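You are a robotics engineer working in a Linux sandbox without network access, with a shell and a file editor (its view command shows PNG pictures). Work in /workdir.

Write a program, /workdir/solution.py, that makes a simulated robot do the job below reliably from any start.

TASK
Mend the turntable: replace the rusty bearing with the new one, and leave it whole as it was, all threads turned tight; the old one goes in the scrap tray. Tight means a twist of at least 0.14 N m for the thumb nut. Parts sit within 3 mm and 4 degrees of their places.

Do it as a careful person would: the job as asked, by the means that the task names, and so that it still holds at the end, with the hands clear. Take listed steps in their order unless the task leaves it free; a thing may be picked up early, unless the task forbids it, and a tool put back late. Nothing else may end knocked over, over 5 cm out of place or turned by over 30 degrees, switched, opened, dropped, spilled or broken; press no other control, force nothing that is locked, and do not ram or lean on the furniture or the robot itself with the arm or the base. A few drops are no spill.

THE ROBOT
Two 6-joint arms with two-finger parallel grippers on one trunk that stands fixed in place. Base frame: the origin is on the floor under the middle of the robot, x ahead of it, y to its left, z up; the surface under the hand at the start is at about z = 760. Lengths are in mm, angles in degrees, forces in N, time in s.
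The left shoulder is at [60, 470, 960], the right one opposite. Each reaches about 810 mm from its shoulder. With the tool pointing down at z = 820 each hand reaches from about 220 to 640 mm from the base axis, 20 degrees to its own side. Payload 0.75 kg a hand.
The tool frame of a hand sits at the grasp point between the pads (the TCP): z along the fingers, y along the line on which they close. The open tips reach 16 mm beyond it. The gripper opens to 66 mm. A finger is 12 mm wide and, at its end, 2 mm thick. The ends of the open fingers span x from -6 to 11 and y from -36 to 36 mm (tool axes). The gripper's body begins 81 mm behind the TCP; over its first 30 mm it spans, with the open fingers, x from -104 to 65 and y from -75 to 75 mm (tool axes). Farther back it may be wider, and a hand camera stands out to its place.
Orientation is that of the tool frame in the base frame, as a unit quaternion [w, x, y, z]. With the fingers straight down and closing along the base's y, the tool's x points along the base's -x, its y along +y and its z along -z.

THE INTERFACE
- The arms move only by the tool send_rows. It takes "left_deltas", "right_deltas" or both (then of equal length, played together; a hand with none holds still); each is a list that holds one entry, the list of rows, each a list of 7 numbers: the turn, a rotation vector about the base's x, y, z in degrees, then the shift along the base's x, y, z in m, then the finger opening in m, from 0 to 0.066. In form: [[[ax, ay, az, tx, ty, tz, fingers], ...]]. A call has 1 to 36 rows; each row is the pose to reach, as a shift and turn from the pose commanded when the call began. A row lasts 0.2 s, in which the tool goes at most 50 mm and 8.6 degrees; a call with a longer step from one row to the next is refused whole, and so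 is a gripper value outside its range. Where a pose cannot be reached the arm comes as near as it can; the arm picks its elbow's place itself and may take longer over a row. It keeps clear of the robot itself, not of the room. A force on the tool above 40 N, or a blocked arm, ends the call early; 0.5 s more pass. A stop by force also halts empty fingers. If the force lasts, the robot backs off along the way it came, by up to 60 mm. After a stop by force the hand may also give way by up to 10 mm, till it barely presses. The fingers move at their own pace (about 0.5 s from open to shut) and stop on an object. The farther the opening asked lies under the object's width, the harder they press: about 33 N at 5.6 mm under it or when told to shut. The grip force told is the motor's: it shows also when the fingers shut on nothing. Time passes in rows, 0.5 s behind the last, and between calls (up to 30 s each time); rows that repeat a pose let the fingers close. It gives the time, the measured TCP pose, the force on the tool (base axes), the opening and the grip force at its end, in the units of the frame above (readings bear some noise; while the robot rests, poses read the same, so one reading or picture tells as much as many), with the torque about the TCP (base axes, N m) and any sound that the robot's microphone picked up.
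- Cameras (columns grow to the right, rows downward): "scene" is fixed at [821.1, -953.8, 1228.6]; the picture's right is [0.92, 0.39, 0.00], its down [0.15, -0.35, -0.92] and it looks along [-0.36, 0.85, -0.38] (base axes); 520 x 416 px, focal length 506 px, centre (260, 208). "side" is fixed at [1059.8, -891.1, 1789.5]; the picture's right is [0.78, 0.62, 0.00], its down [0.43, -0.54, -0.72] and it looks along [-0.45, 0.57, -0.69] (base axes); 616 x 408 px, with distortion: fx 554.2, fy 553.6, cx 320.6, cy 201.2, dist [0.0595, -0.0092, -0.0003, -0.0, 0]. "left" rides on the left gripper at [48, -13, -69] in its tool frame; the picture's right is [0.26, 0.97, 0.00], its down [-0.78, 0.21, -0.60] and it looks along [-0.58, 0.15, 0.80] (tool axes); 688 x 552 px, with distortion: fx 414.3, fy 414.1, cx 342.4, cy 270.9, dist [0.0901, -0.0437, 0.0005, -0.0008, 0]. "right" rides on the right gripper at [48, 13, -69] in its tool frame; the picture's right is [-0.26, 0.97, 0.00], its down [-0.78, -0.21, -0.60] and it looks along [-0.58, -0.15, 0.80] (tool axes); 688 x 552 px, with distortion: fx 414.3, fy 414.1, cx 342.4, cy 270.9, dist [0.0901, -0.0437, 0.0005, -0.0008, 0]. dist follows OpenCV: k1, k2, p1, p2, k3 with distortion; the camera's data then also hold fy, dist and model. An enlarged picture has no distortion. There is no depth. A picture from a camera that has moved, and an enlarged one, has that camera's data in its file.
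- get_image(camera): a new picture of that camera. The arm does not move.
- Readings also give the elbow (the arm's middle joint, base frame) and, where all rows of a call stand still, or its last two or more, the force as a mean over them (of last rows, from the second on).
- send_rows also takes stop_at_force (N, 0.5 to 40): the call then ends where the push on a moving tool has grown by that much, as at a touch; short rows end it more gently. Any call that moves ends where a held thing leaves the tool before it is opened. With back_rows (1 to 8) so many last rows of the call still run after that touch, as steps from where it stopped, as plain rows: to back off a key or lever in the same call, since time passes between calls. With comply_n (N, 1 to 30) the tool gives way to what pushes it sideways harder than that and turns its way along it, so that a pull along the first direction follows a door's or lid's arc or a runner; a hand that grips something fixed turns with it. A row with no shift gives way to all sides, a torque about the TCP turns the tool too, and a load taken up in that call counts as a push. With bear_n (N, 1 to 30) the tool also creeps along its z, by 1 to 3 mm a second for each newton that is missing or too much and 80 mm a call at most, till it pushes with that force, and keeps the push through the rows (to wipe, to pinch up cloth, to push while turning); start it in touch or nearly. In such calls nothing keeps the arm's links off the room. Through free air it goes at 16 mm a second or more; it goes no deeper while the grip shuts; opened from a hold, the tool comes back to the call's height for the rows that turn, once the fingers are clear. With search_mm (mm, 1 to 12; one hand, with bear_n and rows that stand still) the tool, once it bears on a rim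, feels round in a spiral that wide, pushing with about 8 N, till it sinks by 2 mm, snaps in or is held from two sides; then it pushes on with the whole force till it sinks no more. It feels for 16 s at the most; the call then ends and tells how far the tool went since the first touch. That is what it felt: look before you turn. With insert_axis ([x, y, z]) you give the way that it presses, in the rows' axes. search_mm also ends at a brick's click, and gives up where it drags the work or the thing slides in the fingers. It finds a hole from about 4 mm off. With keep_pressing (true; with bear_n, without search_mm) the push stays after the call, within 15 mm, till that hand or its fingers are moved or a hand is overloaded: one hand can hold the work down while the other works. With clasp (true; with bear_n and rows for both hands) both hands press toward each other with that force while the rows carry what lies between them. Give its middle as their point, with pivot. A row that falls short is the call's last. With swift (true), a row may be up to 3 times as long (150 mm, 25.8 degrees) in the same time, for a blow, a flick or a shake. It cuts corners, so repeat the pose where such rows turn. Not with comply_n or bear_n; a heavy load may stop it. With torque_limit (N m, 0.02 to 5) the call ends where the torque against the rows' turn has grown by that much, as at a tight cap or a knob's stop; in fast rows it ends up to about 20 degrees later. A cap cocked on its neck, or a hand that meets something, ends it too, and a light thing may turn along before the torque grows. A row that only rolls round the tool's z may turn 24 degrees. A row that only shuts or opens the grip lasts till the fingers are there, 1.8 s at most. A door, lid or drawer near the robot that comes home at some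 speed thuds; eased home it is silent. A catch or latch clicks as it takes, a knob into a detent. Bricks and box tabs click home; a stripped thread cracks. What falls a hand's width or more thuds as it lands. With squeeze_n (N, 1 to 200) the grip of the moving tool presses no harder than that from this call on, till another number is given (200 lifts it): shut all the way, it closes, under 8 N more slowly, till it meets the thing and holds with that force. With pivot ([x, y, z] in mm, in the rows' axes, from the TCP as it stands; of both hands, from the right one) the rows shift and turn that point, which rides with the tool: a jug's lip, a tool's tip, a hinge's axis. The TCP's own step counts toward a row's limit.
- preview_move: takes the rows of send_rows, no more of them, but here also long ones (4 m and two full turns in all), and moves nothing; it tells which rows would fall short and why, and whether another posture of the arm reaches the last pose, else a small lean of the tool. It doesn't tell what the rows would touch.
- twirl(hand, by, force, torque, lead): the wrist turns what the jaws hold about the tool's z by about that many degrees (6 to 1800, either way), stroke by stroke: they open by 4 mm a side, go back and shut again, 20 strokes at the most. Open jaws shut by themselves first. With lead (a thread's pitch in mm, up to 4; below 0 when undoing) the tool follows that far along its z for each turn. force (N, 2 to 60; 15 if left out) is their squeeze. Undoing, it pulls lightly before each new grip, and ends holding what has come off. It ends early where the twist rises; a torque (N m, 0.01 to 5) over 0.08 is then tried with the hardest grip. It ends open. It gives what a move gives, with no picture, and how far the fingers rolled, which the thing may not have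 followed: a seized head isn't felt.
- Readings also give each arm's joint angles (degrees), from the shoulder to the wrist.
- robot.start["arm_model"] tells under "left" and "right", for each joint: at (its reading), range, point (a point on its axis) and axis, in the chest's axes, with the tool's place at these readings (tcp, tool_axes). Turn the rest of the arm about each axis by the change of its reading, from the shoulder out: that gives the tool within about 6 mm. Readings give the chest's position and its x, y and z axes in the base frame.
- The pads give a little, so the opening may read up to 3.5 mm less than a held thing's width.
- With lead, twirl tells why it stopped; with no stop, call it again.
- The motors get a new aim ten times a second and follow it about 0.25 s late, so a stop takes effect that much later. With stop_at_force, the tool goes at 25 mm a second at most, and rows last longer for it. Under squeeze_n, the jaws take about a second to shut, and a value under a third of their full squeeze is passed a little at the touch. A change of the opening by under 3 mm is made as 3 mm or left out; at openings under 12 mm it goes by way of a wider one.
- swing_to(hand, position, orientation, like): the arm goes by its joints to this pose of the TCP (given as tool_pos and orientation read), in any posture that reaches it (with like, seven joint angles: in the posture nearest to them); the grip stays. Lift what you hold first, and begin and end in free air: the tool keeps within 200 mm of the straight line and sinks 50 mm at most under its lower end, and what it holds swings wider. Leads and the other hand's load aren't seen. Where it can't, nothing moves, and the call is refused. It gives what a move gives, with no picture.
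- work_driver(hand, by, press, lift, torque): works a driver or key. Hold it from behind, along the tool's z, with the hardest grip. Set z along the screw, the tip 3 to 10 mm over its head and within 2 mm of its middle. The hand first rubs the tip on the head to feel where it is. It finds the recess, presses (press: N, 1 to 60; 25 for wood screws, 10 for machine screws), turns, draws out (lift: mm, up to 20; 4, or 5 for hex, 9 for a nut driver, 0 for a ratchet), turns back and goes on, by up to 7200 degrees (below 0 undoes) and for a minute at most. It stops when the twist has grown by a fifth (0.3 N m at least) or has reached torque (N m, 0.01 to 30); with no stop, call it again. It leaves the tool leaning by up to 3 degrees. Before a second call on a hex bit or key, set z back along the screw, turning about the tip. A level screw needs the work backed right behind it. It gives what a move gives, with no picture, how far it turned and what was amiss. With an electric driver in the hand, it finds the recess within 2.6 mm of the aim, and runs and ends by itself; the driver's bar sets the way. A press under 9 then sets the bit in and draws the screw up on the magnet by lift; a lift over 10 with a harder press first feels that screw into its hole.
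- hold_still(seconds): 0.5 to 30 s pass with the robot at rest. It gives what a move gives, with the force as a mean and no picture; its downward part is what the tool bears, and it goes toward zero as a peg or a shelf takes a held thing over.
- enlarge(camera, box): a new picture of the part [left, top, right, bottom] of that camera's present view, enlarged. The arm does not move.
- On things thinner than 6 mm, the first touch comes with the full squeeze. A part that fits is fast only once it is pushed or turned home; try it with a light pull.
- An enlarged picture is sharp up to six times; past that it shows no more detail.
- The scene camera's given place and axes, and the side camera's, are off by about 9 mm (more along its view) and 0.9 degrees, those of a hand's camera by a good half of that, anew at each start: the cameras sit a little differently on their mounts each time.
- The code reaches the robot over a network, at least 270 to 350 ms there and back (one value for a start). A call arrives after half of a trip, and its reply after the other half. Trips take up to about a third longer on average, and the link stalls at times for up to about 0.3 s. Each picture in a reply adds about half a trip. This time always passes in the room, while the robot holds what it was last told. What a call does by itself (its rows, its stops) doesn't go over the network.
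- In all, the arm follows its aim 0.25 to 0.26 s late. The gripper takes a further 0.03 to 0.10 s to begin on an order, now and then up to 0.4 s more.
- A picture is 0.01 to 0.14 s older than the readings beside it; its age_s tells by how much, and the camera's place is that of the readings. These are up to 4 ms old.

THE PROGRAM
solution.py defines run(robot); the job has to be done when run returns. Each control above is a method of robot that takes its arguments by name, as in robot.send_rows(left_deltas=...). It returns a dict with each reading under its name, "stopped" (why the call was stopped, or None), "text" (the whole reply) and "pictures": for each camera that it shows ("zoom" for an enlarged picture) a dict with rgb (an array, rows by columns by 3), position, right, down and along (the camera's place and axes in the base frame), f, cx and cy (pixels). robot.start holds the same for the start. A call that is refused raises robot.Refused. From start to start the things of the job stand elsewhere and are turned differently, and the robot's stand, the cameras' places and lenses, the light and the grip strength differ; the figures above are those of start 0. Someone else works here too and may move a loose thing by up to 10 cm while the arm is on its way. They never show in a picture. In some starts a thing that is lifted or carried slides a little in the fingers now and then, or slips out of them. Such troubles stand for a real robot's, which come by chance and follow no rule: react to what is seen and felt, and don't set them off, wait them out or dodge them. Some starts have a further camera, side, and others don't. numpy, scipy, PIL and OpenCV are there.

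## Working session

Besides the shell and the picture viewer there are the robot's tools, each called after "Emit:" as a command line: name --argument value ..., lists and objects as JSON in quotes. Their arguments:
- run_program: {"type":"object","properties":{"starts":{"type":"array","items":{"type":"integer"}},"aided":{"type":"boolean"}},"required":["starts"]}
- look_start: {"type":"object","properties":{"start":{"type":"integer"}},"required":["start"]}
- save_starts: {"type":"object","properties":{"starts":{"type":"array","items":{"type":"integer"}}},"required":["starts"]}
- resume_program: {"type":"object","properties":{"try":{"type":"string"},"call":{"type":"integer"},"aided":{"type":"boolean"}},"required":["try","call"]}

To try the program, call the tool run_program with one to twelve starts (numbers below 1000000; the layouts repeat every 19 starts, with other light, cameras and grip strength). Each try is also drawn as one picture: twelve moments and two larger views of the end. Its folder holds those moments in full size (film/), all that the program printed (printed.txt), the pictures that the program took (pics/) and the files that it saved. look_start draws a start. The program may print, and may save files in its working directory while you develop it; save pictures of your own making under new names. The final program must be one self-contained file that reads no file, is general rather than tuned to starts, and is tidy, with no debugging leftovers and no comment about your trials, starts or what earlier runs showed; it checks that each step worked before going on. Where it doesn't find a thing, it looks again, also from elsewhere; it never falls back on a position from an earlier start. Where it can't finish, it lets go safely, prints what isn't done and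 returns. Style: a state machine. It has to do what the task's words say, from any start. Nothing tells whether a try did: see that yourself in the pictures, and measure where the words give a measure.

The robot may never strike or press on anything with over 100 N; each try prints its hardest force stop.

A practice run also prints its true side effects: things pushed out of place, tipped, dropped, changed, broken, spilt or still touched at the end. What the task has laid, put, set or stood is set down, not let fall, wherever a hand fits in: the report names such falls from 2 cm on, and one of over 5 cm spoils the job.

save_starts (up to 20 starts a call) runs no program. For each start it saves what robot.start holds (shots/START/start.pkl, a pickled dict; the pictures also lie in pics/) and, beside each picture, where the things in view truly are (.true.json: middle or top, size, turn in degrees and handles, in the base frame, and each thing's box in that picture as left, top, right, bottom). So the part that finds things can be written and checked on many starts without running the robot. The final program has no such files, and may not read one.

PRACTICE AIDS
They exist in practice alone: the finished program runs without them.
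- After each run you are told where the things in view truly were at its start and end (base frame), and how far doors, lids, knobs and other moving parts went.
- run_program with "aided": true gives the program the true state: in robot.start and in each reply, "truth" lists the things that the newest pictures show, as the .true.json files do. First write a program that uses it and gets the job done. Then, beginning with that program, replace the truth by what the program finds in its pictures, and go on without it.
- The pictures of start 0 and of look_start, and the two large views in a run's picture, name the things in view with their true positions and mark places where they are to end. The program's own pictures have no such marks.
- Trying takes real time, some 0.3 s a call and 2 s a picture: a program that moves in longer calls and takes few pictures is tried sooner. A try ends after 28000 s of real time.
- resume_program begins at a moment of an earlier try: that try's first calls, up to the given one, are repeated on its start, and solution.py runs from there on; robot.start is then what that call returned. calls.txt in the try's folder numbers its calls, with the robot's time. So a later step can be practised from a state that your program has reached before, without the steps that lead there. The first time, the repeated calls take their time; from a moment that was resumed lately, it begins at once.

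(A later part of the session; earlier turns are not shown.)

```bash
cd /workdir && cat src/c_arm.py
```

```text
# ---------------------------------------------------------------- arms

JOINTS = [0, 1, 3, 4, 5, 6]     # the third reading is no joint
TIP = 16.0                      # the fingertips' reach beyond the TCP
WIDE = 66.0
STIFFNESS = np.array([3.0, 4.0, 2.5, 2.0, 0.8, 0.25])     # of the joints, N m a degree


def finger_outline(opening):
    """The straight edges of both fingers that the hand's camera sees, in tool axes."""
    front, back = np.array([7.95, opening / 2 - 0.1, TIP]), np.array([-2.15, opening / 2 - 0.1, TIP])
    outer = front + [0, 1.6, 0]
    edges = [(outer, np.array([5.75, 13.4, -30]), 20), (front, back - front, 10), (back, np.array([-10.55, 2.9, -30]), 20)]
    return join([line((start + 0.08 * way) * [1, k, 1], (start + 0.92 * way) * [1, k, 1], count)
                 for k in (-1, 1) for start, way, count in edges])


def finger_hulls(opening):
    blade = np.array([[8, 0, TIP], [-2.2, 0, TIP], [8, 1.6, TIP], [18, 24, -36], [18, 5, -36],
                      [-23, 6, -44], [-23, 27, -44]])
    root = np.array([[18, 5, -34], [26, 5, -40], [28, 5, -50], [26, 28, -40], [28, 30, -50], [18, 26, -34],
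                     [-23, 6, -44], [-23, 30, -50], [-28, 7, -62], [15, 7, -62]])
    return [(part + [0, opening / 2, 0]) * [1, k, 1] for k in (-1, 1) for part in (blade, root)]


class Arm:
    """One arm. Poses are true ones: the motors' readings, mended by what the hand's camera has shown.

    A joint only moves once its aim lies beyond its friction, so each aim is sent ahead by that much.
    """

    def __init__(self, robot, side):
        self.robot, self.side = robot, side
        start, model = robot.start, robot.start["arm_model"][side]
        chest = np.array(start["chest position"])
        self.zero = np.array(model["at"])[JOINTS]
        self.limits = np.array(model["range"])[JOINTS]
        self.axes = unit(np.array(model["axis"])[JOINTS])
        self.points = np.array(model["point"])[JOINTS] + chest
        self.home = Pose(np.array(model["tcp"]) + chest, Rotation.from_matrix(np.array(model["tool_axes"]).T).as_matrix())
        self.shoulder = self.points[1]
        self.outward = np.sign(self.shoulder[1])
        camera = View(start["pictures"][side]).stated
        self.mount = self.stated_mount = Pose([48, -13 * self.outward, -69], self.home.R.T @ camera.R)
        self.camera_bias = camera.p - (self.home * self.mount).p
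        self.offsets, self.mark = np.zeros(6), np.zeros(2)
        self.doubt = np.diag(np.square([0.5, 1.0, 1.5, 2.5, 2.5, 4.0, 1000, 1000]))
        self.q = self.zero.copy()
        self.read(start)
        self.aim, self.aim_known = self.q.copy(), False
        self.sag = np.array([0.0, -1.3, -0.45, 0.0, 0.05, 0.0])
        self.friction = np.array([0.16, 1.25, 0.4, 0.17, 0.24, 0.24])
        self.load, self.load_centre = 0.0, np.zeros(3)
        self.grip = WIDE

    # -- kinematics

    def chain(self, q):
        """The tool's pose at these joint angles, and its change (mm, degrees) per degree of each."""
        link, axes, points = Pose(np.zeros(3)), [], []
        for axis, point, angle in zip(self.axes, self.points, q - self.zero):
            axes.append(link.R @ axis)
            points.append(link.to_outer(point))
            rotation = turn(axis * angle)
            link = link * Pose(point - rotation @ point, rotation)
        tool = link * self.home
        return tool, np.vstack([np.radians(np.cross(axes, tool.p - points)).T, np.transpose(axes)])

    def solve(self, pose, near):
        """Joint angles of a pose in the posture of near, or None."""
        q = np.array(near, float)
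        for _ in range(60):
            tool, jacobian = self.chain(q)
            miss = np.append(pose.p - tool.p, turn_vector(pose.R @ tool.R.T))
            if np.abs(miss).max() < 1e-3:
                return q
            step = np.linalg.solve(jacobian.T @ jacobian + 1e-5 * np.eye(6), jacobian.T @ miss)
            q += step * min(1.0, 15 / np.abs(step).max())
            q[2] = max(q[2], 4.0)
        return None

    @property
    def pose(self):
        return self.chain(self.q + self.offsets)[0]

    # -- readings

    def read(self, reply):
        key = self.side + "_"
        q = np.array(reply[key + "joint angles"])[JOINTS]
        tool, jacobian = self.chain(q)
        rows = np.vstack([jacobian[:3] / 0.2, np.eye(6) / 0.04])
        misses = np.append((np.array(reply[key + "tool_pos"]) - tool.p) / 0.2, np.zeros(6))
        self.q = q + np.linalg.lstsq(rows, misses, rcond=None)[0]
        self.opening = reply[key + "grip_width"]
        self.grip_force = reply[key + "gripper_force"]
        self.moment = np.array(reply[key + "moment"])
        self.reply = reply

    def look(self):
        view = View(self.robot.get_image(camera=self.side)["pictures"][self.side])
        stated_tool = view.stated.shifted(-self.camera_bias) * self.stated_mount.inverse()
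        q = self.solve(stated_tool, self.q)
        if q is not None:
            self.q = q
        view.pose = self.pose * self.mount
        view.opening = self.opening
        return view

    def look_past_fingers(self):
        view = self.look()
        for hull in finger_hulls(self.opening):
            view.hide(self.mount.to_inner(hull))
        return view

    # -- calibration

    def fit_mount(self, views):
        """Finds the camera's true place on the hand from the fingers' outlines."""
        shifts = lattice(np.arange(-15, 15.1, 1.5), np.arange(-15, 15.1, 1.5), np.arange(-15, 15.1, 1.5))
        score = 0
        for view in views:
            points, tangents = finger_outline(view.opening)
            seen = self.stated_mount.to_inner(points[None, ::2] - shifts[:, None])
            score = score + view.agreement(seen, tangents[::2] @ self.stated_mount.R, 4)

        def mount(x):
            return Pose(self.stated_mount.p + x[:3], turn(x[3:]) @ self.stated_mount.R)

        def shape(view):
            points, tangents = finger_outline(view.opening)
            return lambda x: (mount(x).to_inner(points), tangents @ mount(x).R)

        found = fit_outlines([(view, shape(view)) for view in views], np.append(shifts[score.argmax()], np.zeros(3)),
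                             [30, 30, 30, 1, 1, 1], (12, 8, 5, 3, 2, 2))
        if found.support > 0.7:
            self.mount = mount(found.x)
        return found.support > 0.7

    def new_mark(self, place, doubt):
        """Tells the calibration where the turntable stands, to within so many mm."""
        self.mark = np.array(place[:2], float)
        self.doubt[6:], self.doubt[:, 6:] = 0, 0
        self.doubt[6:, 6:] = np.eye(2) * doubt ** 2

    def calibrate(self, view, seen, level):
        """Mends the joints' offsets and the mark, so that a disc that was seen lies flat at its level on the mark."""
        in_camera = view.pose.inverse() * seen

        def miss(x):
            disc = self.chain(self.q + x[:6])[0] * self.mount * in_camera
            return np.append(disc.p - [x[6], x[7], level], np.degrees(disc.axis[:2]))

        self.doubt[:6, :6] += np.eye(6) * 0.1 ** 2
        distance = np.linalg.norm(in_camera.p)
        noise = np.diag(np.square([0.003 * distance] * 3 + [0.1 + 0.001 * distance] * 2))
        x = before = np.append(self.offsets, self.mark)
        for _ in range(3):
            slopes = np.stack([(miss(x + step) - miss(x)) / 0.01 for step in 0.01 * np.eye(8)], 1)
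            gain = self.doubt @ slopes.T @ np.linalg.inv(slopes @ self.doubt @ slopes.T + noise)
            x = before - gain @ (miss(x) - slopes @ (x - before))
        self.offsets, self.mark = x[:6], x[6:]
        self.doubt -= gain @ slopes @ self.doubt
        view.pose = self.pose * self.mount
        return view.pose * in_camera

    # -- motion

    def joints_for(self, pose, near):
        """The motors' readings at a true pose."""
        q = self.solve(pose, near + self.offsets)
        if q is not None:
            q = wrapped(q - self.offsets)
        if q is None or np.any(q < self.limits[:, 0]) or np.any(q > self.limits[:, 1]):
            raise Trouble("the %s arm can't reach %s" % (self.side, np.round(pose.p)))
        return q

    def neutral(self, q):
        """The aim under which no joint pushes either way at q."""
        tool, jacobian = self.chain(q)
        weight = -self.load * UP / 1000
        torques = np.degrees(jacobian[:3].T @ weight) + jacobian[3:].T @ np.cross(tool.R @ self.load_centre, weight)
        return q + self.sag - torques / STIFFNESS

    def ahead(self, goal, q, aim):
        """The aim that drags the joints from q to the goal, and the way in which each of them goes."""
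        way = np.sign(goal - q) * (np.abs(goal - q) > 0.04)
        neutral = self.neutral(goal)
        return np.where(way == 0, np.clip(aim, neutral - self.friction, neutral + self.friction),
                        neutral + way * self.friction), way

    def send(self, aims, grips=None, **options):
        """Plays rows of joint aims and openings. Returns why the robot stopped them, or None."""
        if not self.aim_known:
            self.swing(self.neutral(self.q))
        grips = [self.grip] * len(aims) if grips is None else grips
        for first in range(0, len(aims), 36):
            origin, rows = self.chain(self.aim)[0], []
            for aim, self.grip in zip(aims[first:first + 36], grips[first:]):
                pose = self.chain(aim)[0]
                rows.append([*turn_vector(pose.R @ origin.R.T).tolist(), *((pose.p - origin.p) / 1000).tolist(),
                             self.grip / 1000])
            self.read(self.robot.send_rows(**{self.side + "_deltas": [rows]}, **options))
            self.aim, self.aim_known = aim, not self.reply["stopped"]
            if self.reply["stopped"]:
                self.aim = self.neutral(self.q)
                return self.reply["stopped"]
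        return None

    def swing(self, aim):
        """Sets the aim outright: finer than rows, but not in a straight line. For short ways."""
        pose = self.chain(aim)[0]
        x, y, z, w = Rotation.from_matrix(pose.R).as_quat().tolist()
        self.read(self.robot.swing_to(hand=self.side, position=pose.p.tolist(), orientation=[w, x, y, z],
                                      like=np.insert(aim, 2, 0).tolist()))
        self.aim, self.aim_known = aim, not self.reply["stopped"]
        return self.reply["stopped"]

    def follow(self, poses, **options):
        """Goes through true poses, one a row. Returns why it was stopped, or None."""
        q, aims = self.q, [self.aim if self.aim_known else self.neutral(self.q)]
        for pose in poses:
            goal = self.joints_for(pose, q)
            aim, way = self.ahead(goal, q, aims[-1])
            slack = aim - aims[-1] - (goal - q)
            if len(aims) == 1 and np.abs(slack).max() > 0.7:
                aims.append(aims[0] + 0.8 * slack)
            a, b = self.chain(aims[-1])[0], self.chain(aim)[0]
            count = int(max(np.linalg.norm(b.p - a.p) / 46, np.linalg.norm(turn_vector(b.R @ a.R.T)) / 8)) + 1
            aims += list(np.linspace(aims[-1], aim, count + 1)[1:])
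            q = np.where(way == 0, q, goal)
        return self.send(aims[1:], **options)

    def move(self, pose, step=30.0, **options):
        """Goes straight to a pose, step mm a row."""
        origin = self.pose
        count = int(max(np.linalg.norm(pose.p - origin.p) / step,
                        np.linalg.norm(turn_vector(pose.R @ origin.R.T)) / min(7.5, step / 2))) + 1
        return self.follow([origin.towards(pose, (k + 1) / count) for k in range(count)], **options)

    def hop(self, pose, learn=True):
        """Makes a short, fine move. In free air it learns how far the joints sag and drag."""
        before = self.q
        aim, way = self.ahead(self.joints_for(pose, self.q), self.q, self.aim)
        stopped = self.swing(aim)
        if learn and not stopped:
            lead = aim - self.neutral(self.q)
            surprise = lead - way * self.friction
            dragged = (way != 0) & ((way * (self.q - before) > 0.08) | (way * surprise > 0))
            surprise = np.where(dragged, surprise, lead - np.clip(lead, -self.friction, self.friction))
            self.sag += 0.3 * surprise
            self.friction[1] = np.clip(self.friction[1] + 0.2 * way[1] * surprise[1] * dragged[1], 0.3, 2.5)
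        return stopped

    def settle(self, pose, within=0.6, tries=8):
        """Trims in free air till the fingertips are within so many mm of a nearby pose."""
        for _ in range(tries):
            now = self.pose
            miss = (now.p + TIP * now.axis - pose.p - TIP * pose.axis) * [1, 1, 0.45]
            if np.linalg.norm(miss) < within and angle_between(now.axis, pose.axis) < within:
                return True
            if self.hop(pose):
                raise Trouble("the %s arm ran into something" % self.side)
        return False

    def relax(self):
        """Takes the push off all joints."""
        self.swing(self.neutral(self.q))

    def set_grip(self, opening, rows=2, **options):
        return self.send([self.aim] * rows, [float(np.clip(opening, 0, WIDE))] * rows, **options)

    def roll(self, to, step=23.0, sink=0.0, **options):
        """Rolls the wrist to a joint angle, step degrees a row, while the tool sinks by so many mm."""
        goal = self.aim + np.linalg.solve(self.chain(self.aim)[1], np.append(-sink * UP, np.zeros(3)))
        goal[5] = to
        return self.send(list(np.linspace(self.aim, goal, int(abs(to - self.aim[5]) / step) + 2))[1:], **options)
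```

```bash
cd /workdir && cat src/d_parts.py
```

```text
# ---------------------------------------------------------------- the things of the job

TABLE_TOP, BOARD_TOP = 760.0, 770.0
BOARD_HALF = np.array([140.0, 310.0])
RAIL_REST = np.array([50.0, 220.0, 25.0])       # the middle of the rails' top, on the board
TRAY_HALF = np.array([60.0, 50.0])
TRAY_FLOOR, TRAY_RIM = 4.0, 26.0
THREAD, PITCH = 7.0, 1.25                       # how far the nut rises till it is free, and how far in a turn

# How a part is gripped: its width there, the opening on the way in, how far the tips go below its top,
# where its axis lies in the tool's x and y, and its weight.
Grip = namedtuple("Grip", "width opening depth x y weight")


class Thing:
    """Something to keep clear of; body holds points on its upper faces."""

    def __init__(self, name, body):
        self.name, self.body = name, body


class Part(Thing):
    """A round part. Its frame lies in the middle of its top, with z along its axis.

    seat is the height of its top over the board when it is mounted. rims are circles (radius, z) that show all
    round, skirts are circles that show on the camera's side only, and shafts are cylinders (radius, z, z).
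    rust is the range of red over blue in its colour.
    """

    def __init__(self, name, radius, height, seat, rims, skirts=(), shafts=(), grip=None, rust=(0, np.inf)):
        super().__init__(name, np.vstack([arc(r, z, int(6 + 0.7 * r))[0] for rim, z in rims for r in np.arange(rim, 0, -14)]))
        self.radius, self.height, self.seat, self.grip = radius, height, seat, grip
        self.rims, self.skirts, self.shafts, self.rust = rims, skirts, shafts, rust
        self.hull = np.vstack([arc(r + 0.6, z, 24)[0] for r, z in [*rims, *skirts]])

    def outline(self, eye):
        """The edges that show from eye, in the part's frame."""
        side, distance = bearing_of(eye), max(np.hypot(eye[0], eye[1]), 1e-6)

        def half_seen(radius):
            return np.degrees(np.arccos(min(radius / distance, 1.0)))

        edges = [arc(radius, z, int(16 + 1.4 * radius)) for radius, z in self.rims]
        edges += [arc(radius, z, int((16 + 1.4 * radius) * half_seen(radius) / 180), side, half_seen(radius))
                  for radius, z in self.skirts if half_seen(radius) > 30]
        for radius, low, high in self.shafts:
            for sign in (-1, 1):
                foot = radius * heading(side + sign * half_seen(radius))
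                edges.append(line(foot + low * UP, foot + high * UP, int(3 + (high - low) / 3)))
        return join(edges)

    def has_its_colour(self, view, pose):
        pixels = view.project(pose.to_outer(arc(0.7 * self.radius, 0, 24)[0]))
        colours = view.sample(view.rgb, pixels)[view.shows(pixels)] + 5
        return len(colours) > 0 and self.rust[0] < np.median(colours[:, 0] / colours[:, 2]) < self.rust[1]


FOOT = Part("foot", 62, 107, 107, rims=[(61.85, -102.6), (29.8, -91.0), (2.87, 0)],
            shafts=[(5.95, -42, -15), (4.0, -9, -2)])
OLD = Part("rusty bearing", 17.5, 11, 51, rims=[(17.25, 0), (6.4, 0)], skirts=[(17.3, -10.3)],
           grip=Grip(34, 54, 8.5, 2.9, 0, 0.5), rust=(1.8, np.inf))
NEW = Part("new bearing", 17.5, 11, 51, rims=OLD.rims, skirts=OLD.skirts, grip=OLD.grip, rust=(0, 1.8))
PLATE = Part("plate", 56, 44, 95, rims=[(54.95, -9.0), (19.8, 0), (6.4, 0)], skirts=[(21.0, -1.2)],
             grip=Grip(41.5, 58, 7, 2.9, 0, 3.5))
NUT = Part("thumb nut", 14, 12, 108, rims=[(12.95, 0), (3.95, 0)], skirts=[(13.5, -11.7)],
           grip=Grip(26.5, 38, 9.5, 0, 0, 0.4))
BAT = Part("wooden bat", 78, 22, 108, rims=[(77.9, -1.0), (21.75, -1.3)], skirts=[(77.9, -21.5)],
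           grip=Grip(56.3, 61, 7, 2.9, -50.5, 3.8))

RAIL_EDGES = join([rectangle(RAIL_REST + [0, y, 0], (50, 5.5), 6) for y in (-35, 35)])
RAILS = Thing("rails", RAIL_EDGES[0])
TRAY = Thing("scrap tray", np.vstack([rectangle(TRAY_RIM * UP, TRAY_HALF - inset, 7)[0] for inset in (0, 3)]))
# The leaflet's easel stands just past the board's right end; this ridge holds it with room to spare.
EASEL = Thing("leaflet", np.array([[x, -BOARD_HALF[1] - y, z] for y in (25, 60, 110, 160, 220, 280, 340, 400)
                                   for z in np.linspace(0, 255, 13) for x in np.linspace(-145 + 0.53 * z, 100 - 0.2 * z, 9)]))


# ---------------------------------------------------------------- finding them in pictures

Sighting = namedtuple("Sighting", "pose support visible")


def refine(view, part, guess, shift=(20, 20, 20), tilt=5.0, reaches=(8, 5, 3, 2), prior=None):
    """Fits a part's pose to the edges near a guess; shift and tilt say how far it may leave the prior."""
    prior = prior or guess
    points, tangents = part.outline(guess.to_inner(view.pose.p))

    def pose(x):
        return Pose(guess.p + x[:3], guess.R @ turn([x[3], x[4], 0]))

    def shape(x):
        placed = view.pose.inverse() * pose(x)
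        return placed.to_outer(points), tangents @ placed.R.T

    lean = turn_vector(turn_onto(UP, guess.R.T @ prior.axis))
    found = fit_outlines([(view, shape)], np.zeros(5), [*shift, tilt, tilt], reaches, np.append(prior.p - guess.p, lean[:2]))
    return Sighting(pose(found.x), found.support, found.visible)


def peaks(grid, score, apart, count):
    """The indices of the best scores that lie well apart on a grid."""
    score = score.copy()
    for _ in range(count):
        best = score.argmax()
        if score[best] == -np.inf:
            return
        yield best
        score[np.linalg.norm(grid[:, :2] - grid[best, :2], axis=1) < apart] = -np.inf


def candidates(view, part, guess, across, rise, count):
    """The places within across mm of a guess (and rise mm above or below) where a part's outline fits best."""
    pixel = np.linalg.norm(guess.p - view.pose.p) / view.focal[0]
    step = max(3.5 * pixel, across / 45)
    steps = np.arange(-(across // step), across // step + 1) * step
    heights = np.linspace(-rise, rise, 1 + 2 * int(rise * part.radius / (3.5 * view.focal[0] * pixel ** 2) + 0.7))
    ray = (guess.p - view.pose.p) / min(guess.p[2] - view.pose.p[2], -30)
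    grid = lattice(steps, steps, heights if len(heights) > 1 else [0])
    shifts = grid * [1, 1, 0] + grid[:, 2:] * ray
    points, tangents = part.outline(guess.to_inner(view.pose.p))
    every = len(points) // 50 + 1
    points, tangents = view.pose.to_inner(guess.to_outer(points[::every])), tangents[::every] @ guess.R.T @ view.pose.R
    blur = float(np.clip(np.round(0.6 * step / pixel), 2, 6))
    score = np.concatenate([view.agreement(points + block[:, None] @ view.pose.R, tangents, blur)
                            for block in np.array_split(shifts, len(shifts) // 4000 + 1)])
    return [guess.shifted(shifts[best]) for best in peaks(grid, score, 2.2 * step, count)]


def search(view, part, guess, across, rise=8.0, tilt=3.0, support=0.55, allowed=lambda point: True):
    """The pose of a part around a guess, or None if nothing there looks like it."""
    found = [refine(view, part, start, (50, 50, rise / 2), tilt, (10, 6, 4, 2, 2),
                    Pose(at_height(start.p, guess.p[2]), guess.R))
             for start in candidates(view, part, guess, across, rise, 4 + int(across / 25))]
    found = [s for s in found if s.support > support and s.visible > 0.3 and allowed(s.pose.p)
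             and part.has_its_colour(view, s.pose)]
    return max(found, key=lambda s: s.support * s.visible ** 0.5).pose if found else None


def on_board(x):
    """The pose at (x, y, yaw) on the level of the board."""
    return Pose([x[0], x[1], BOARD_TOP], turn([0, 0, x[2]]))


def flat_shape(view, outline):
    """An outline as the camera has it, for each (x, y, yaw) on the board."""
    def shape(x):
        placed = view.pose.inverse() * on_board(x)
        return placed.to_outer(outline[0]), outline[1] @ placed.R.T
    return shape


def find_board(views, point):
    """The pose of the board, which has this point on it, from its edges and its rails; or None."""
    outline = join([rectangle(np.zeros(3), BOARD_HALF, 15), RAIL_EDGES])
    sights = [(view, flat_shape(view, outline)) for view in views]
    shifts, yaws = lattice(np.arange(-98, 99, 7.0), np.arange(-210, 211, 7.0), [0]), np.arange(-10, 10.1, 2)
    score = np.zeros((len(yaws), len(shifts)))
    for row, yaw in zip(score, yaws):
        for view, shape in sights:
            seen, along = shape(at_height(point, yaw))
            row += view.agreement(seen[::2] + shifts[:, None] @ view.pose.R, along[::2], 4)
    grid = np.vstack([at_height(point, yaw) + shifts for yaw in yaws])
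    found = max((fit_outlines(sights, grid[best], [30, 30, 5], (10, 6, 4, 3, 3)) for best in peaks(grid, score.ravel(), 12, 8)),
                key=lambda fit: (fit.support - 0.25) * fit.visible)
    return on_board(found.x) if found.support > 0.4 else None


def redness(view, points):
    """1 where a point looks as red as the tray, -1 where it doesn't, 0 where it is hidden."""
    pixels = view.project(points)
    return np.sign(view.sample(view.tone, pixels) @ [1, -2, 1] - 35) * view.shows(pixels)


def tray_match(view, middles, yaw):
    """How well a tray at each of these places matches the picture: red within its rim, and not red around it."""
    R = turn([0, 0, yaw])
    eye = (view.pose.p - middles.mean(0)) @ R
    inside = np.vstack([rectangle(TRAY_RIM * UP, TRAY_HALF - inset, 14)[0] for inset in (3, 6, 11, 20)])
    around = np.vstack([rectangle(np.zeros(3), TRAY_HALF + margin, 14)[0] for margin in (1, 4, 9)])
    facing = np.any((np.abs(around[:, :2]) > TRAY_HALF) & (np.sign(around[:, :2]) * eye[:2] > TRAY_HALF), 1)
    around[~facing, 2] = TRAY_RIM
    signs = np.repeat([1, -1], [len(inside), len(around)])
    return (redness(view, np.vstack([inside, around]) @ R.T + middles[:, None]) * signs).mean(1)


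def find_tray(view, board):
    """The pose of the tray, from its colour; or None."""
    spots = board.to_outer(lattice(*[np.arange(-half, half, 8) for half in BOARD_HALF + 40], [TRAY_RIM / 2]))
    red = spots[redness(view, spots) > 0]
    if len(red) < 80:
        return None
    middles = lattice(np.arange(-26, 27, 2), np.arange(-26, 27, 2), [0]) + at_height(np.median(red, 0), BOARD_TOP)
    yaws = np.arange(0, 180, 3)
    score = np.array([tray_match(view, middles, yaw) for yaw in yaws])
    best = score.max(1).argmax()
    if score.max() < 0.65:
        return None
    return on_board(at_height(middles[score[best] > score.max() - 0.02].mean(0), yaws[best]))
```

```bash
cd /workdir && cat src/e_site.py
```

```text
# ---------------------------------------------------------------- what lies where

class Site:
    """The places of all things but the one that is held. stack lists what is on the spindle, from the foot up."""

    def __init__(self):
        self.board = None
        self.places = {}
        self.stack = [FOOT, OLD, PLATE, NUT, BAT]
        self.missing = set()

    def set_board(self, board):
        self.board = self.places[RAILS] = self.places[EASEL] = board

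    def obstacles(self, *but):
        return np.vstack([np.zeros((0, 3))] + [pose.to_outer(thing.body) for thing, pose in self.places.items()
                                               if thing not in but])

    def seat(self, part):
        """The point where the top of a part belongs on the spindle."""
        return at_height(self.places[FOOT].p, BOARD_TOP + part.seat)

    def rails(self):
        return self.board.to_outer(RAIL_REST + BAT.height * UP)

    def in_tray(self, point):
        return TRAY in self.places and np.all(np.abs(self.places[TRAY].to_inner(point)[:2]) < TRAY_HALF)

    def inside_board(self, points):
        """How far points lie from the board's edge; below 0 outside."""
        return (BOARD_HALF - np.abs(self.board.to_inner(points)[..., :2])).min(-1)

    def rest(self, part, point):
        """Where the top of a part lies when it is put down at a point."""
        if gap(point, self.places[FOOT].p) < 20:
            return at_height(point, BOARD_TOP + part.seat)
        if part is BAT and gap(point, self.rails()) < 35:
            return at_height(point, self.rails()[2])
        floor = BOARD_TOP + TRAY_FLOOR if self.in_tray(point) else BOARD_TOP if self.inside_board(point) > 0 else TABLE_TOP
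        return at_height(point, floor + part.height)

    def note(self, part, point):
        """Takes a part's place. What is on the spindle moves together."""
        if part in self.stack:
            for other in self.stack:
                level = self.places[other].p[2] if other in self.places else BOARD_TOP + other.seat
                self.places[other] = Pose(at_height(point, level))
        self.places[part] = Pose(point)
        self.missing.discard(part)

    def remove(self, part):
        self.places.pop(part, None)
        if part in self.stack:
            self.stack.remove(part)

    def add(self, part, point):
        """A part has come to lie at a point, on the spindle or elsewhere."""
        self.remove(part)
        self.places[part] = Pose(point)
        self.missing.discard(part)
        if gap(point, self.places[FOOT].p) < 8:
            self.stack.append(part)

    def free_spots(self, part, wanted, count=12):
        """Roomy places for a part on the board, of those that are wanted."""
        spots = self.board.to_outer(lattice(*[np.arange(-half, half + 1, 10) for half in BOARD_HALF], [part.height]))
        spots = spots[self.inside_board(spots) > 28 + part.radius / 7]
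        spots = spots[[wanted(spot) for spot in spots]]
        if len(spots) == 0:
            return []
        room = cKDTree(self.obstacles(part)[:, :2]).query(spots[:, :2])[0] - part.radius
        score = np.where(room > 8, np.minimum(room, 70) - 0.1 * np.linalg.norm(spots - self.places[FOOT].p, axis=1), -np.inf)
        return [spots[best] for best in peaks(spots, score, 25, count)]


# ---------------------------------------------------------------- hands at work

UPPER_ARM, FOREARM, WRIST_TO_TCP = 306.0, 300.0, 200.0
EASY_REACH, FULL_REACH = 560.0, 590.0       # from the shoulder to the wrist
WRIST_DRAG = 0.05                           # the share of a twist's reading that is the wrist's own, N m
LEAST_TWIST, GOOD_TWIST = 0.17, 0.23        # on the nut, N m; it must have 0.14
CAMERA, SIGHT = np.array([48.0, 0, -69]), np.array([-0.36, 0, 0.933])      # a clear line of sight, in tool axes


def hand_boxes(opening):
    """The hand as boxes in tool axes: their lowest and their highest corners."""
    half = opening / 2
    boxes = np.array([(-6, 10, half + 6, 6, TIP), (-10, 12, half + 11.5, -6, 6), (-15, 15, half + 18, -20, -6),
                      (-23, 26, half + 28, -44, -20), (-30, 30, 75, -81, -44), (-104, 65, 75, -WRIST_TO_TCP, -81)])
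    return boxes[:, [0, 2, 3]] * [1, -1, 1], boxes[:, [1, 2, 4]]


def hold_of(part, lean):
    """The pose of a part in tool axes, when it is gripped by a tool that leans."""
    R = pointing_down(0, lean).T
    depth = part.grip.depth - 5 * np.sin(np.radians(lean))
    return Pose(np.array([part.grip.x, part.grip.y, TIP]) + depth * R @ UP, R)


def tool_at(point, yaw, hold):
    """The tool's pose that has a held part upright at a point."""
    return Pose(point, turn([0, 0, yaw])) * hold.inverse()


class Hand(Arm):
    """An arm that knows the site. hold is the pose of the held part in tool axes."""

    def __init__(self, robot, side, site):
        super().__init__(robot, side)
        self.site = site
        self.held = self.hold = None
        self.parked = False

    # -- room and reach

    def stretch(self, pose):
        return np.linalg.norm(pose.p - WRIST_TO_TCP * pose.axis - self.shoulder)

    def radial(self, point):
        return bearing_of(point - self.shoulder)

    def yaw_of(self, pose):
        """The tool's yaw, counted so that the wrist can roll from any such yaw to any other."""
        return self.radial(pose.p) + wrapped(bearing_of(pose.R[:, 1]) - 90 - self.radial(pose.p))

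    def clearance(self, pose, points, opening, part=None, hold=None):
        """The distance from the forearm, the hand and a held part to the nearest of some points."""
        wrist = pose.p - WRIST_TO_TCP * pose.axis
        span = min(self.stretch(pose), UPPER_ARM + FOREARM)
        way, along = unit(wrist - self.shoulder), (span ** 2 + UPPER_ARM ** 2 - FOREARM ** 2) / (2 * span)
        elbow = self.shoulder + along * way + np.sqrt(max(UPPER_ARM ** 2 - along ** 2, 0)) * unit(UP - way[2] * way)
        least = distance_to_rod(points[points[:, 2] > wrist[2] - 120], elbow, wrist) - 35
        local = pose.to_inner(points[np.linalg.norm(points - pose.p + 90 * pose.axis, axis=1) < 240])
        low, high = hand_boxes(opening)
        outside = np.maximum(np.maximum(low - local[:, None], local[:, None] - high), 0)
        least = min(least, np.linalg.norm(outside, axis=2).min(initial=100))
        if part:
            x, y, z = hold.to_inner(local).T
            least = min(least, np.hypot(np.maximum(np.hypot(x, y) - part.radius, 0),
                                        np.maximum(-part.height - z, 0)).min(initial=100))
        return least

    def effort(self, part, point, yaw, hold):
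        """How awkward it is to grip or set down a part at a point; infinite if it can't be done."""
        tool = tool_at(point, yaw, hold)
        skew = abs(wrapped(yaw - self.radial(tool.p)))
        stretch = max(self.stretch(tool), self.stretch(tool.shifted(110 * UP)) - 10)
        if stretch > FULL_REACH or skew > 150:
            return np.inf
        on_spindle = gap(point, self.site.places[FOOT].p) < 20
        points = self.site.obstacles(part, *(self.site.stack if on_spindle else []))
        opening = part.grip.width + 10 if self.site.in_tray(point) else part.grip.opening
        room = min(self.clearance(tool.shifted(rise * UP), points, opening) for rise in (0, 35, 70))
        return np.inf if room < 2 else max(25 - room, 0) + 0.3 * max(stretch - EASY_REACH, 0) + 0.04 * skew

    # -- getting about

    def watch(self, stopped):
        """Raises Trouble if a move was cut short or the held part is gone."""
        if self.held and self.opening < self.held.grip.width - 6:
            part = self.held
            self.site.missing.add(part)
            self.site.places[part] = Pose(self.site.rest(part, (self.pose * self.hold).p))
            self.held, self.load = None, 0.0
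            raise Trouble("the %s slipped out of the fingers" % part.name)
        if stopped:
            raise Trouble("the %s arm was stopped: %s" % (self.side, stopped))

    def within_reach(self, pose):
        """A pose, drawn in towards the robot's middle as far as need be."""
        middle = at_height([250, 100 * self.outward], pose.p[2])
        while self.stretch(pose) > FULL_REACH + 5 and gap(pose.p, middle) > 5:
            pose = pose.shifted(4 * unit(middle - pose.p))
        return pose

    def leg(self, a, b, step):
        """Poses along the straight way from a to b."""
        spin = self.yaw_of(b) - self.yaw_of(a)
        unspun = Pose(b.p, turn([0, 0, -spin]) @ b.R)
        angle = abs(spin) + np.linalg.norm(turn_vector(unspun.R @ a.R.T))
        count = int(max(np.linalg.norm(b.p - a.p) / step, angle / 7.5)) + 1
        poses = [(a.towards(unspun, share), turn([0, 0, share * spin])) for share in np.arange(1, count + 1) / count]
        return [self.within_reach(Pose(pose.p, R @ pose.R)) for pose, R in poses]

    def route(self, goal, margin=18.0):
        """The corners of the lowest way to a pose that keeps clear of everything: up, across and down."""
        start, points = self.pose, self.site.obstacles()

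        def is_clear(pose):
            aside = min(gap(pose.p, end.p) + 1.5 * np.linalg.norm(turn_vector(pose.R @ end.R.T)) for end in (start, goal))
            return aside < 4 or self.clearance(pose, points, self.opening, self.held, self.hold) > min(margin, 0.5 * aside)

        for level in np.arange(min(start.p[2], goal.p[2]), 1140, 12):
            corners = [self.within_reach(Pose(at_height(end.p, level), end.R)) for end in (start, goal) if level > end.p[2] + 1]
            corners.append(goal)
            if all(is_clear(pose) for a, b in zip([start] + corners, corners) for pose in self.leg(a, b, 10)):
                return corners
        raise Trouble("the %s hand finds no free way" % self.side)

    def travel(self, goal):
        self.parked = False
        for corner in self.route(goal):
            self.watch(self.follow(self.leg(self.pose, corner, 25 if self.held else 40)))

    def park(self):
        if not self.parked:
            self.travel(Pose([150, 260 * self.outward, 1080], pointing_down(-45 * self.outward)))
            self.parked = True

    def open(self, opening=WIDE):
        if abs(opening - self.grip) > 0.5:
            self.set_grip(opening, 3)

    # -- looking

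    def view(self):
        """A picture without the fingers and what they hold."""
        view = self.look_past_fingers()
        if self.held:
            view.hide((self.mount.inverse() * self.hold).to_outer(self.held.hull), 8)
        return view

    def look_at(self, point, distance, skew=0.0, lowest=0.0):
        """Takes a picture of a point from about that far, with the camera skewed from the arm's direction."""
        points, options = self.site.obstacles(), []
        for further, lean, aside in lattice(np.arange(0, 201, 25), np.arange(0, 41, 8), [0, -20, 20, -45, 45]):
            R = pointing_down(self.radial(point) + skew + aside, lean)
            pose = Pose(point - R @ (CAMERA + (distance + further) * SIGHT), R)
            if self.stretch(pose) < FULL_REACH and pose.p[2] > lowest:
                options.append((further / 8 + lean / 4 + abs(aside) / 10, pose))
        best, least = None, np.inf
        for cost, pose in sorted(options, key=lambda option: option[0]):
            if cost < least and self.clearance(pose, points, self.opening, self.held, self.hold) > 25:
                hidden = distance_to_rod(points[points[:, 2] > point[2] + 30], pose.to_outer(CAMERA), point) < 25
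                best, least = min((best, least), (pose, cost + 20 * hidden), key=lambda option: option[1])
        if best is None:
            raise Trouble("the %s hand can't look at %s" % (self.side, np.round(point)))
        self.travel(best)
        return self.view()

    def sight(self, part, across=25.0, view=None):
        """Looks for a part near its known place and notes where it is. Returns its pose, or None."""
        view = view or self.view()
        seen = search(view, part, self.site.places[part], across)
        if seen is None:
            return None
        level = BOARD_TOP + part.seat
        if part in self.site.stack and part.radius > 50 and abs(seen.p[2] - level) < 3 and angle_between(seen.axis, UP) < 2:
            self.new_mark(seen.p, 1000)
            seen = self.calibrate(view, seen, level)
        self.site.note(part, seen.p)
        return seen

    def must_sight(self, part, across=25.0):
        seen = self.sight(part, across)
        if seen is None:
            self.site.missing.add(part)
            raise Trouble("the %s is not where it was" % part.name)
        return seen

    def check_hold(self):
        """Measures how the held part sits in the fingers."""
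        view = self.look_past_fingers()
        guess = self.pose * self.hold
        starts = [guess] + candidates(view, self.held, guess, 6, 6, 3)
        seen = max((refine(view, self.held, start, (3, 3, 3), 2.0, prior=guess) for start in starts), key=lambda s: s.support)
        if seen.support > 0.6:
            self.hold = self.pose.inverse() * seen.pose

    # -- taking and setting down

    def level(self):
        """The height of the held part's top."""
        return (self.pose * self.hold).p[2]

    def descend(self, point, yaw, step=4.0):
        """Lowers the hold towards a point and a little past it, till it touches. Returns how far above it stopped."""
        for z in np.arange(self.level() - step, point[2] - 9, -step):
            self.watch(self.hop(tool_at(at_height(point, z), yaw, self.hold), learn=False))
            if self.level() - z > 2.8:
                break
        return self.level() - point[2]

    def rise(self, height, step=14.0):
        """Goes straight up in short, fine moves."""
        origin = self.pose
        for z in np.linspace(0, height, int(height / step) + 2)[1:]:
            self.watch(self.hop(origin.shifted(z * UP), learn=False))

    def reach_round(self, part, yaw, lean):
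        """Brings the open fingers round a part."""
        self.hold = hold_of(part, lean)
        self.open(part.grip.opening)

        def over(rise):
            return tool_at(self.site.places[part].p + rise * UP, yaw, self.hold)

        self.travel(over(90))
        self.must_sight(part, 45)
        self.travel(over(part.grip.depth + 14))
        self.must_sight(part, 10)
        self.settle(over(part.grip.depth + 4), 0.7)
        self.watch(self.hop(over(part.grip.depth / 2), learn=False))
        for _ in range(3):
            self.watch(self.hop(over(0), learn=False))
            if self.level() - self.site.places[part].p[2] < 1.2:
                return
        if self.level() - self.site.places[part].p[2] > 2.5:
            raise Trouble("the fingers don't get round the %s" % part.name)

    def take(self, part, yaw, lean):
        """Grips a part and lifts it free."""
        self.reach_round(part, yaw, lean)
        place = Pose(self.site.places[part].p, turn([0, 0, yaw]))
        self.hold = self.pose.inverse() * place
        self.hold.p[1] = part.grip.y
        self.set_grip(0)
        if abs(self.opening - part.grip.width) > 3:
            raise Trouble("the fingers missed the %s" % part.name)
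        free = self.site.seat(NUT)[2] + part.height + 10 if part in self.site.stack else place.p[2] + 12
        self.site.remove(part)
        self.held, self.load, self.load_centre = part, part.grip.weight, self.hold.p
        self.rise(max(free - place.p[2], 12))
        self.check_hold()

    def let_go(self, opening):
        """Opens the fingers round a part that has come to rest."""
        if self.held:
            self.site.add(self.held, (self.pose * self.hold).p)
        self.held, self.load = None, 0.0
        self.relax()
        self.open(opening)

    def put(self, point, yaw):
        """Sets the held part down at a point and lifts the hand off it."""
        part = self.held
        self.travel(tool_at(point + (30 + self.site.in_tray(point) * TRAY_RIM) * UP, yaw, self.hold))
        self.check_hold()
        self.travel(tool_at(point + 12 * UP, yaw, self.hold))
        self.settle(tool_at(point + 7 * UP, yaw, self.hold), 1.5)
        if self.descend(point, yaw) > 6:
            self.rise(25)
            raise Trouble("something lies in the way of the %s" % part.name)
        self.release(part)

    def withdraw(self):
        """Takes the empty hand up and out of the work."""
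        self.relax()
        if self.grip == 0:
            self.open(min(self.opening + 8, WIDE))
        top = self.site.obstacles()
        top = top[np.linalg.norm(top[:, :2] - self.pose.p[:2], axis=1) < 50, 2].max(initial=0)
        if self.pose.p[2] < top + TIP + 20:
            self.rise(top + TIP + 20 - self.pose.p[2])

    # -- work on the spindle

    def sight_spindle(self, yaw, hold):
        """Measures where the spindle is, from the pose in which a part is going to be put on."""
        self.open()
        self.travel(tool_at(self.site.seat(NUT) + 35 * UP, yaw, hold))
        self.must_sight(PLATE if PLATE in self.site.stack else FOOT)

    def thread_on(self, yaw):
        """Lowers the held part over the spindle till it rests on its seat; the nut, till it rests on the thread."""
        part = self.held
        seat = self.site.seat(part) + (THREAD if part is NUT else 0) * UP
        entry = self.site.seat(NUT) + (part.height + 4) * UP
        self.travel(tool_at(entry + 8 * UP, yaw, self.hold))
        self.check_hold()
        self.settle(tool_at(entry, yaw, self.hold), 0.9)
        for _ in range(5):
            above = self.descend(seat, yaw)
            if above < 2.2:
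                break
            self.hop(tool_at(at_height(seat, self.level() + 3), yaw, self.hold), learn=False)
        if abs(above) > (2.2 if above > 0 else 4.5):
            raise Trouble("the %s doesn't go onto the spindle" % part.name)

    def wrist_end(self, way):
        """The wrist's angle at the end of a stroke; way 1 undoes the nut, and way -1 does it up."""
        return -162 * way * np.sign(self.axes[5] @ self.home.axis)

    def regrip_nut(self, way):
        """Takes a new grip on the nut, ready for a stroke. Returns how far it stands over its seat."""
        self.relax()
        self.open(NUT.grip.opening)
        self.watch(self.roll(self.wrist_end(-way)))
        nut = self.must_sight(NUT, 8).p
        self.hold = hold_of(NUT, 0)
        self.settle(tool_at(nut, self.yaw_of(self.pose), self.hold), 0.8)
        self.set_grip(0)
        return nut[2] - self.site.seat(NUT)[2]

    def wring(self):
        """Does the gripped nut up by small steps till it is tight or the fingers slip. Returns the greatest twist."""
        end, most = self.wrist_end(-1), 0.0
        for _ in range(16):
            self.watch(self.swing(np.append(self.neutral(self.q)[:5], self.q[5] + 4 * np.sign(end))))
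            most = max(most, self.moment[2] - WRIST_DRAG)
            if most > GOOD_TWIST or self.moment[2] - WRIST_DRAG < most - 0.08 or self.q[5] / end > 1.04:
                break
        return most

    def release(self, part):
        """Takes the fingers off a part and checks that it is where it was left."""
        self.let_go(part.grip.width + 10 if self.site.in_tray((self.pose * self.hold).p) else part.grip.opening)
        self.rise(part.grip.depth + 14)
        return self.must_sight(part, 10)
```

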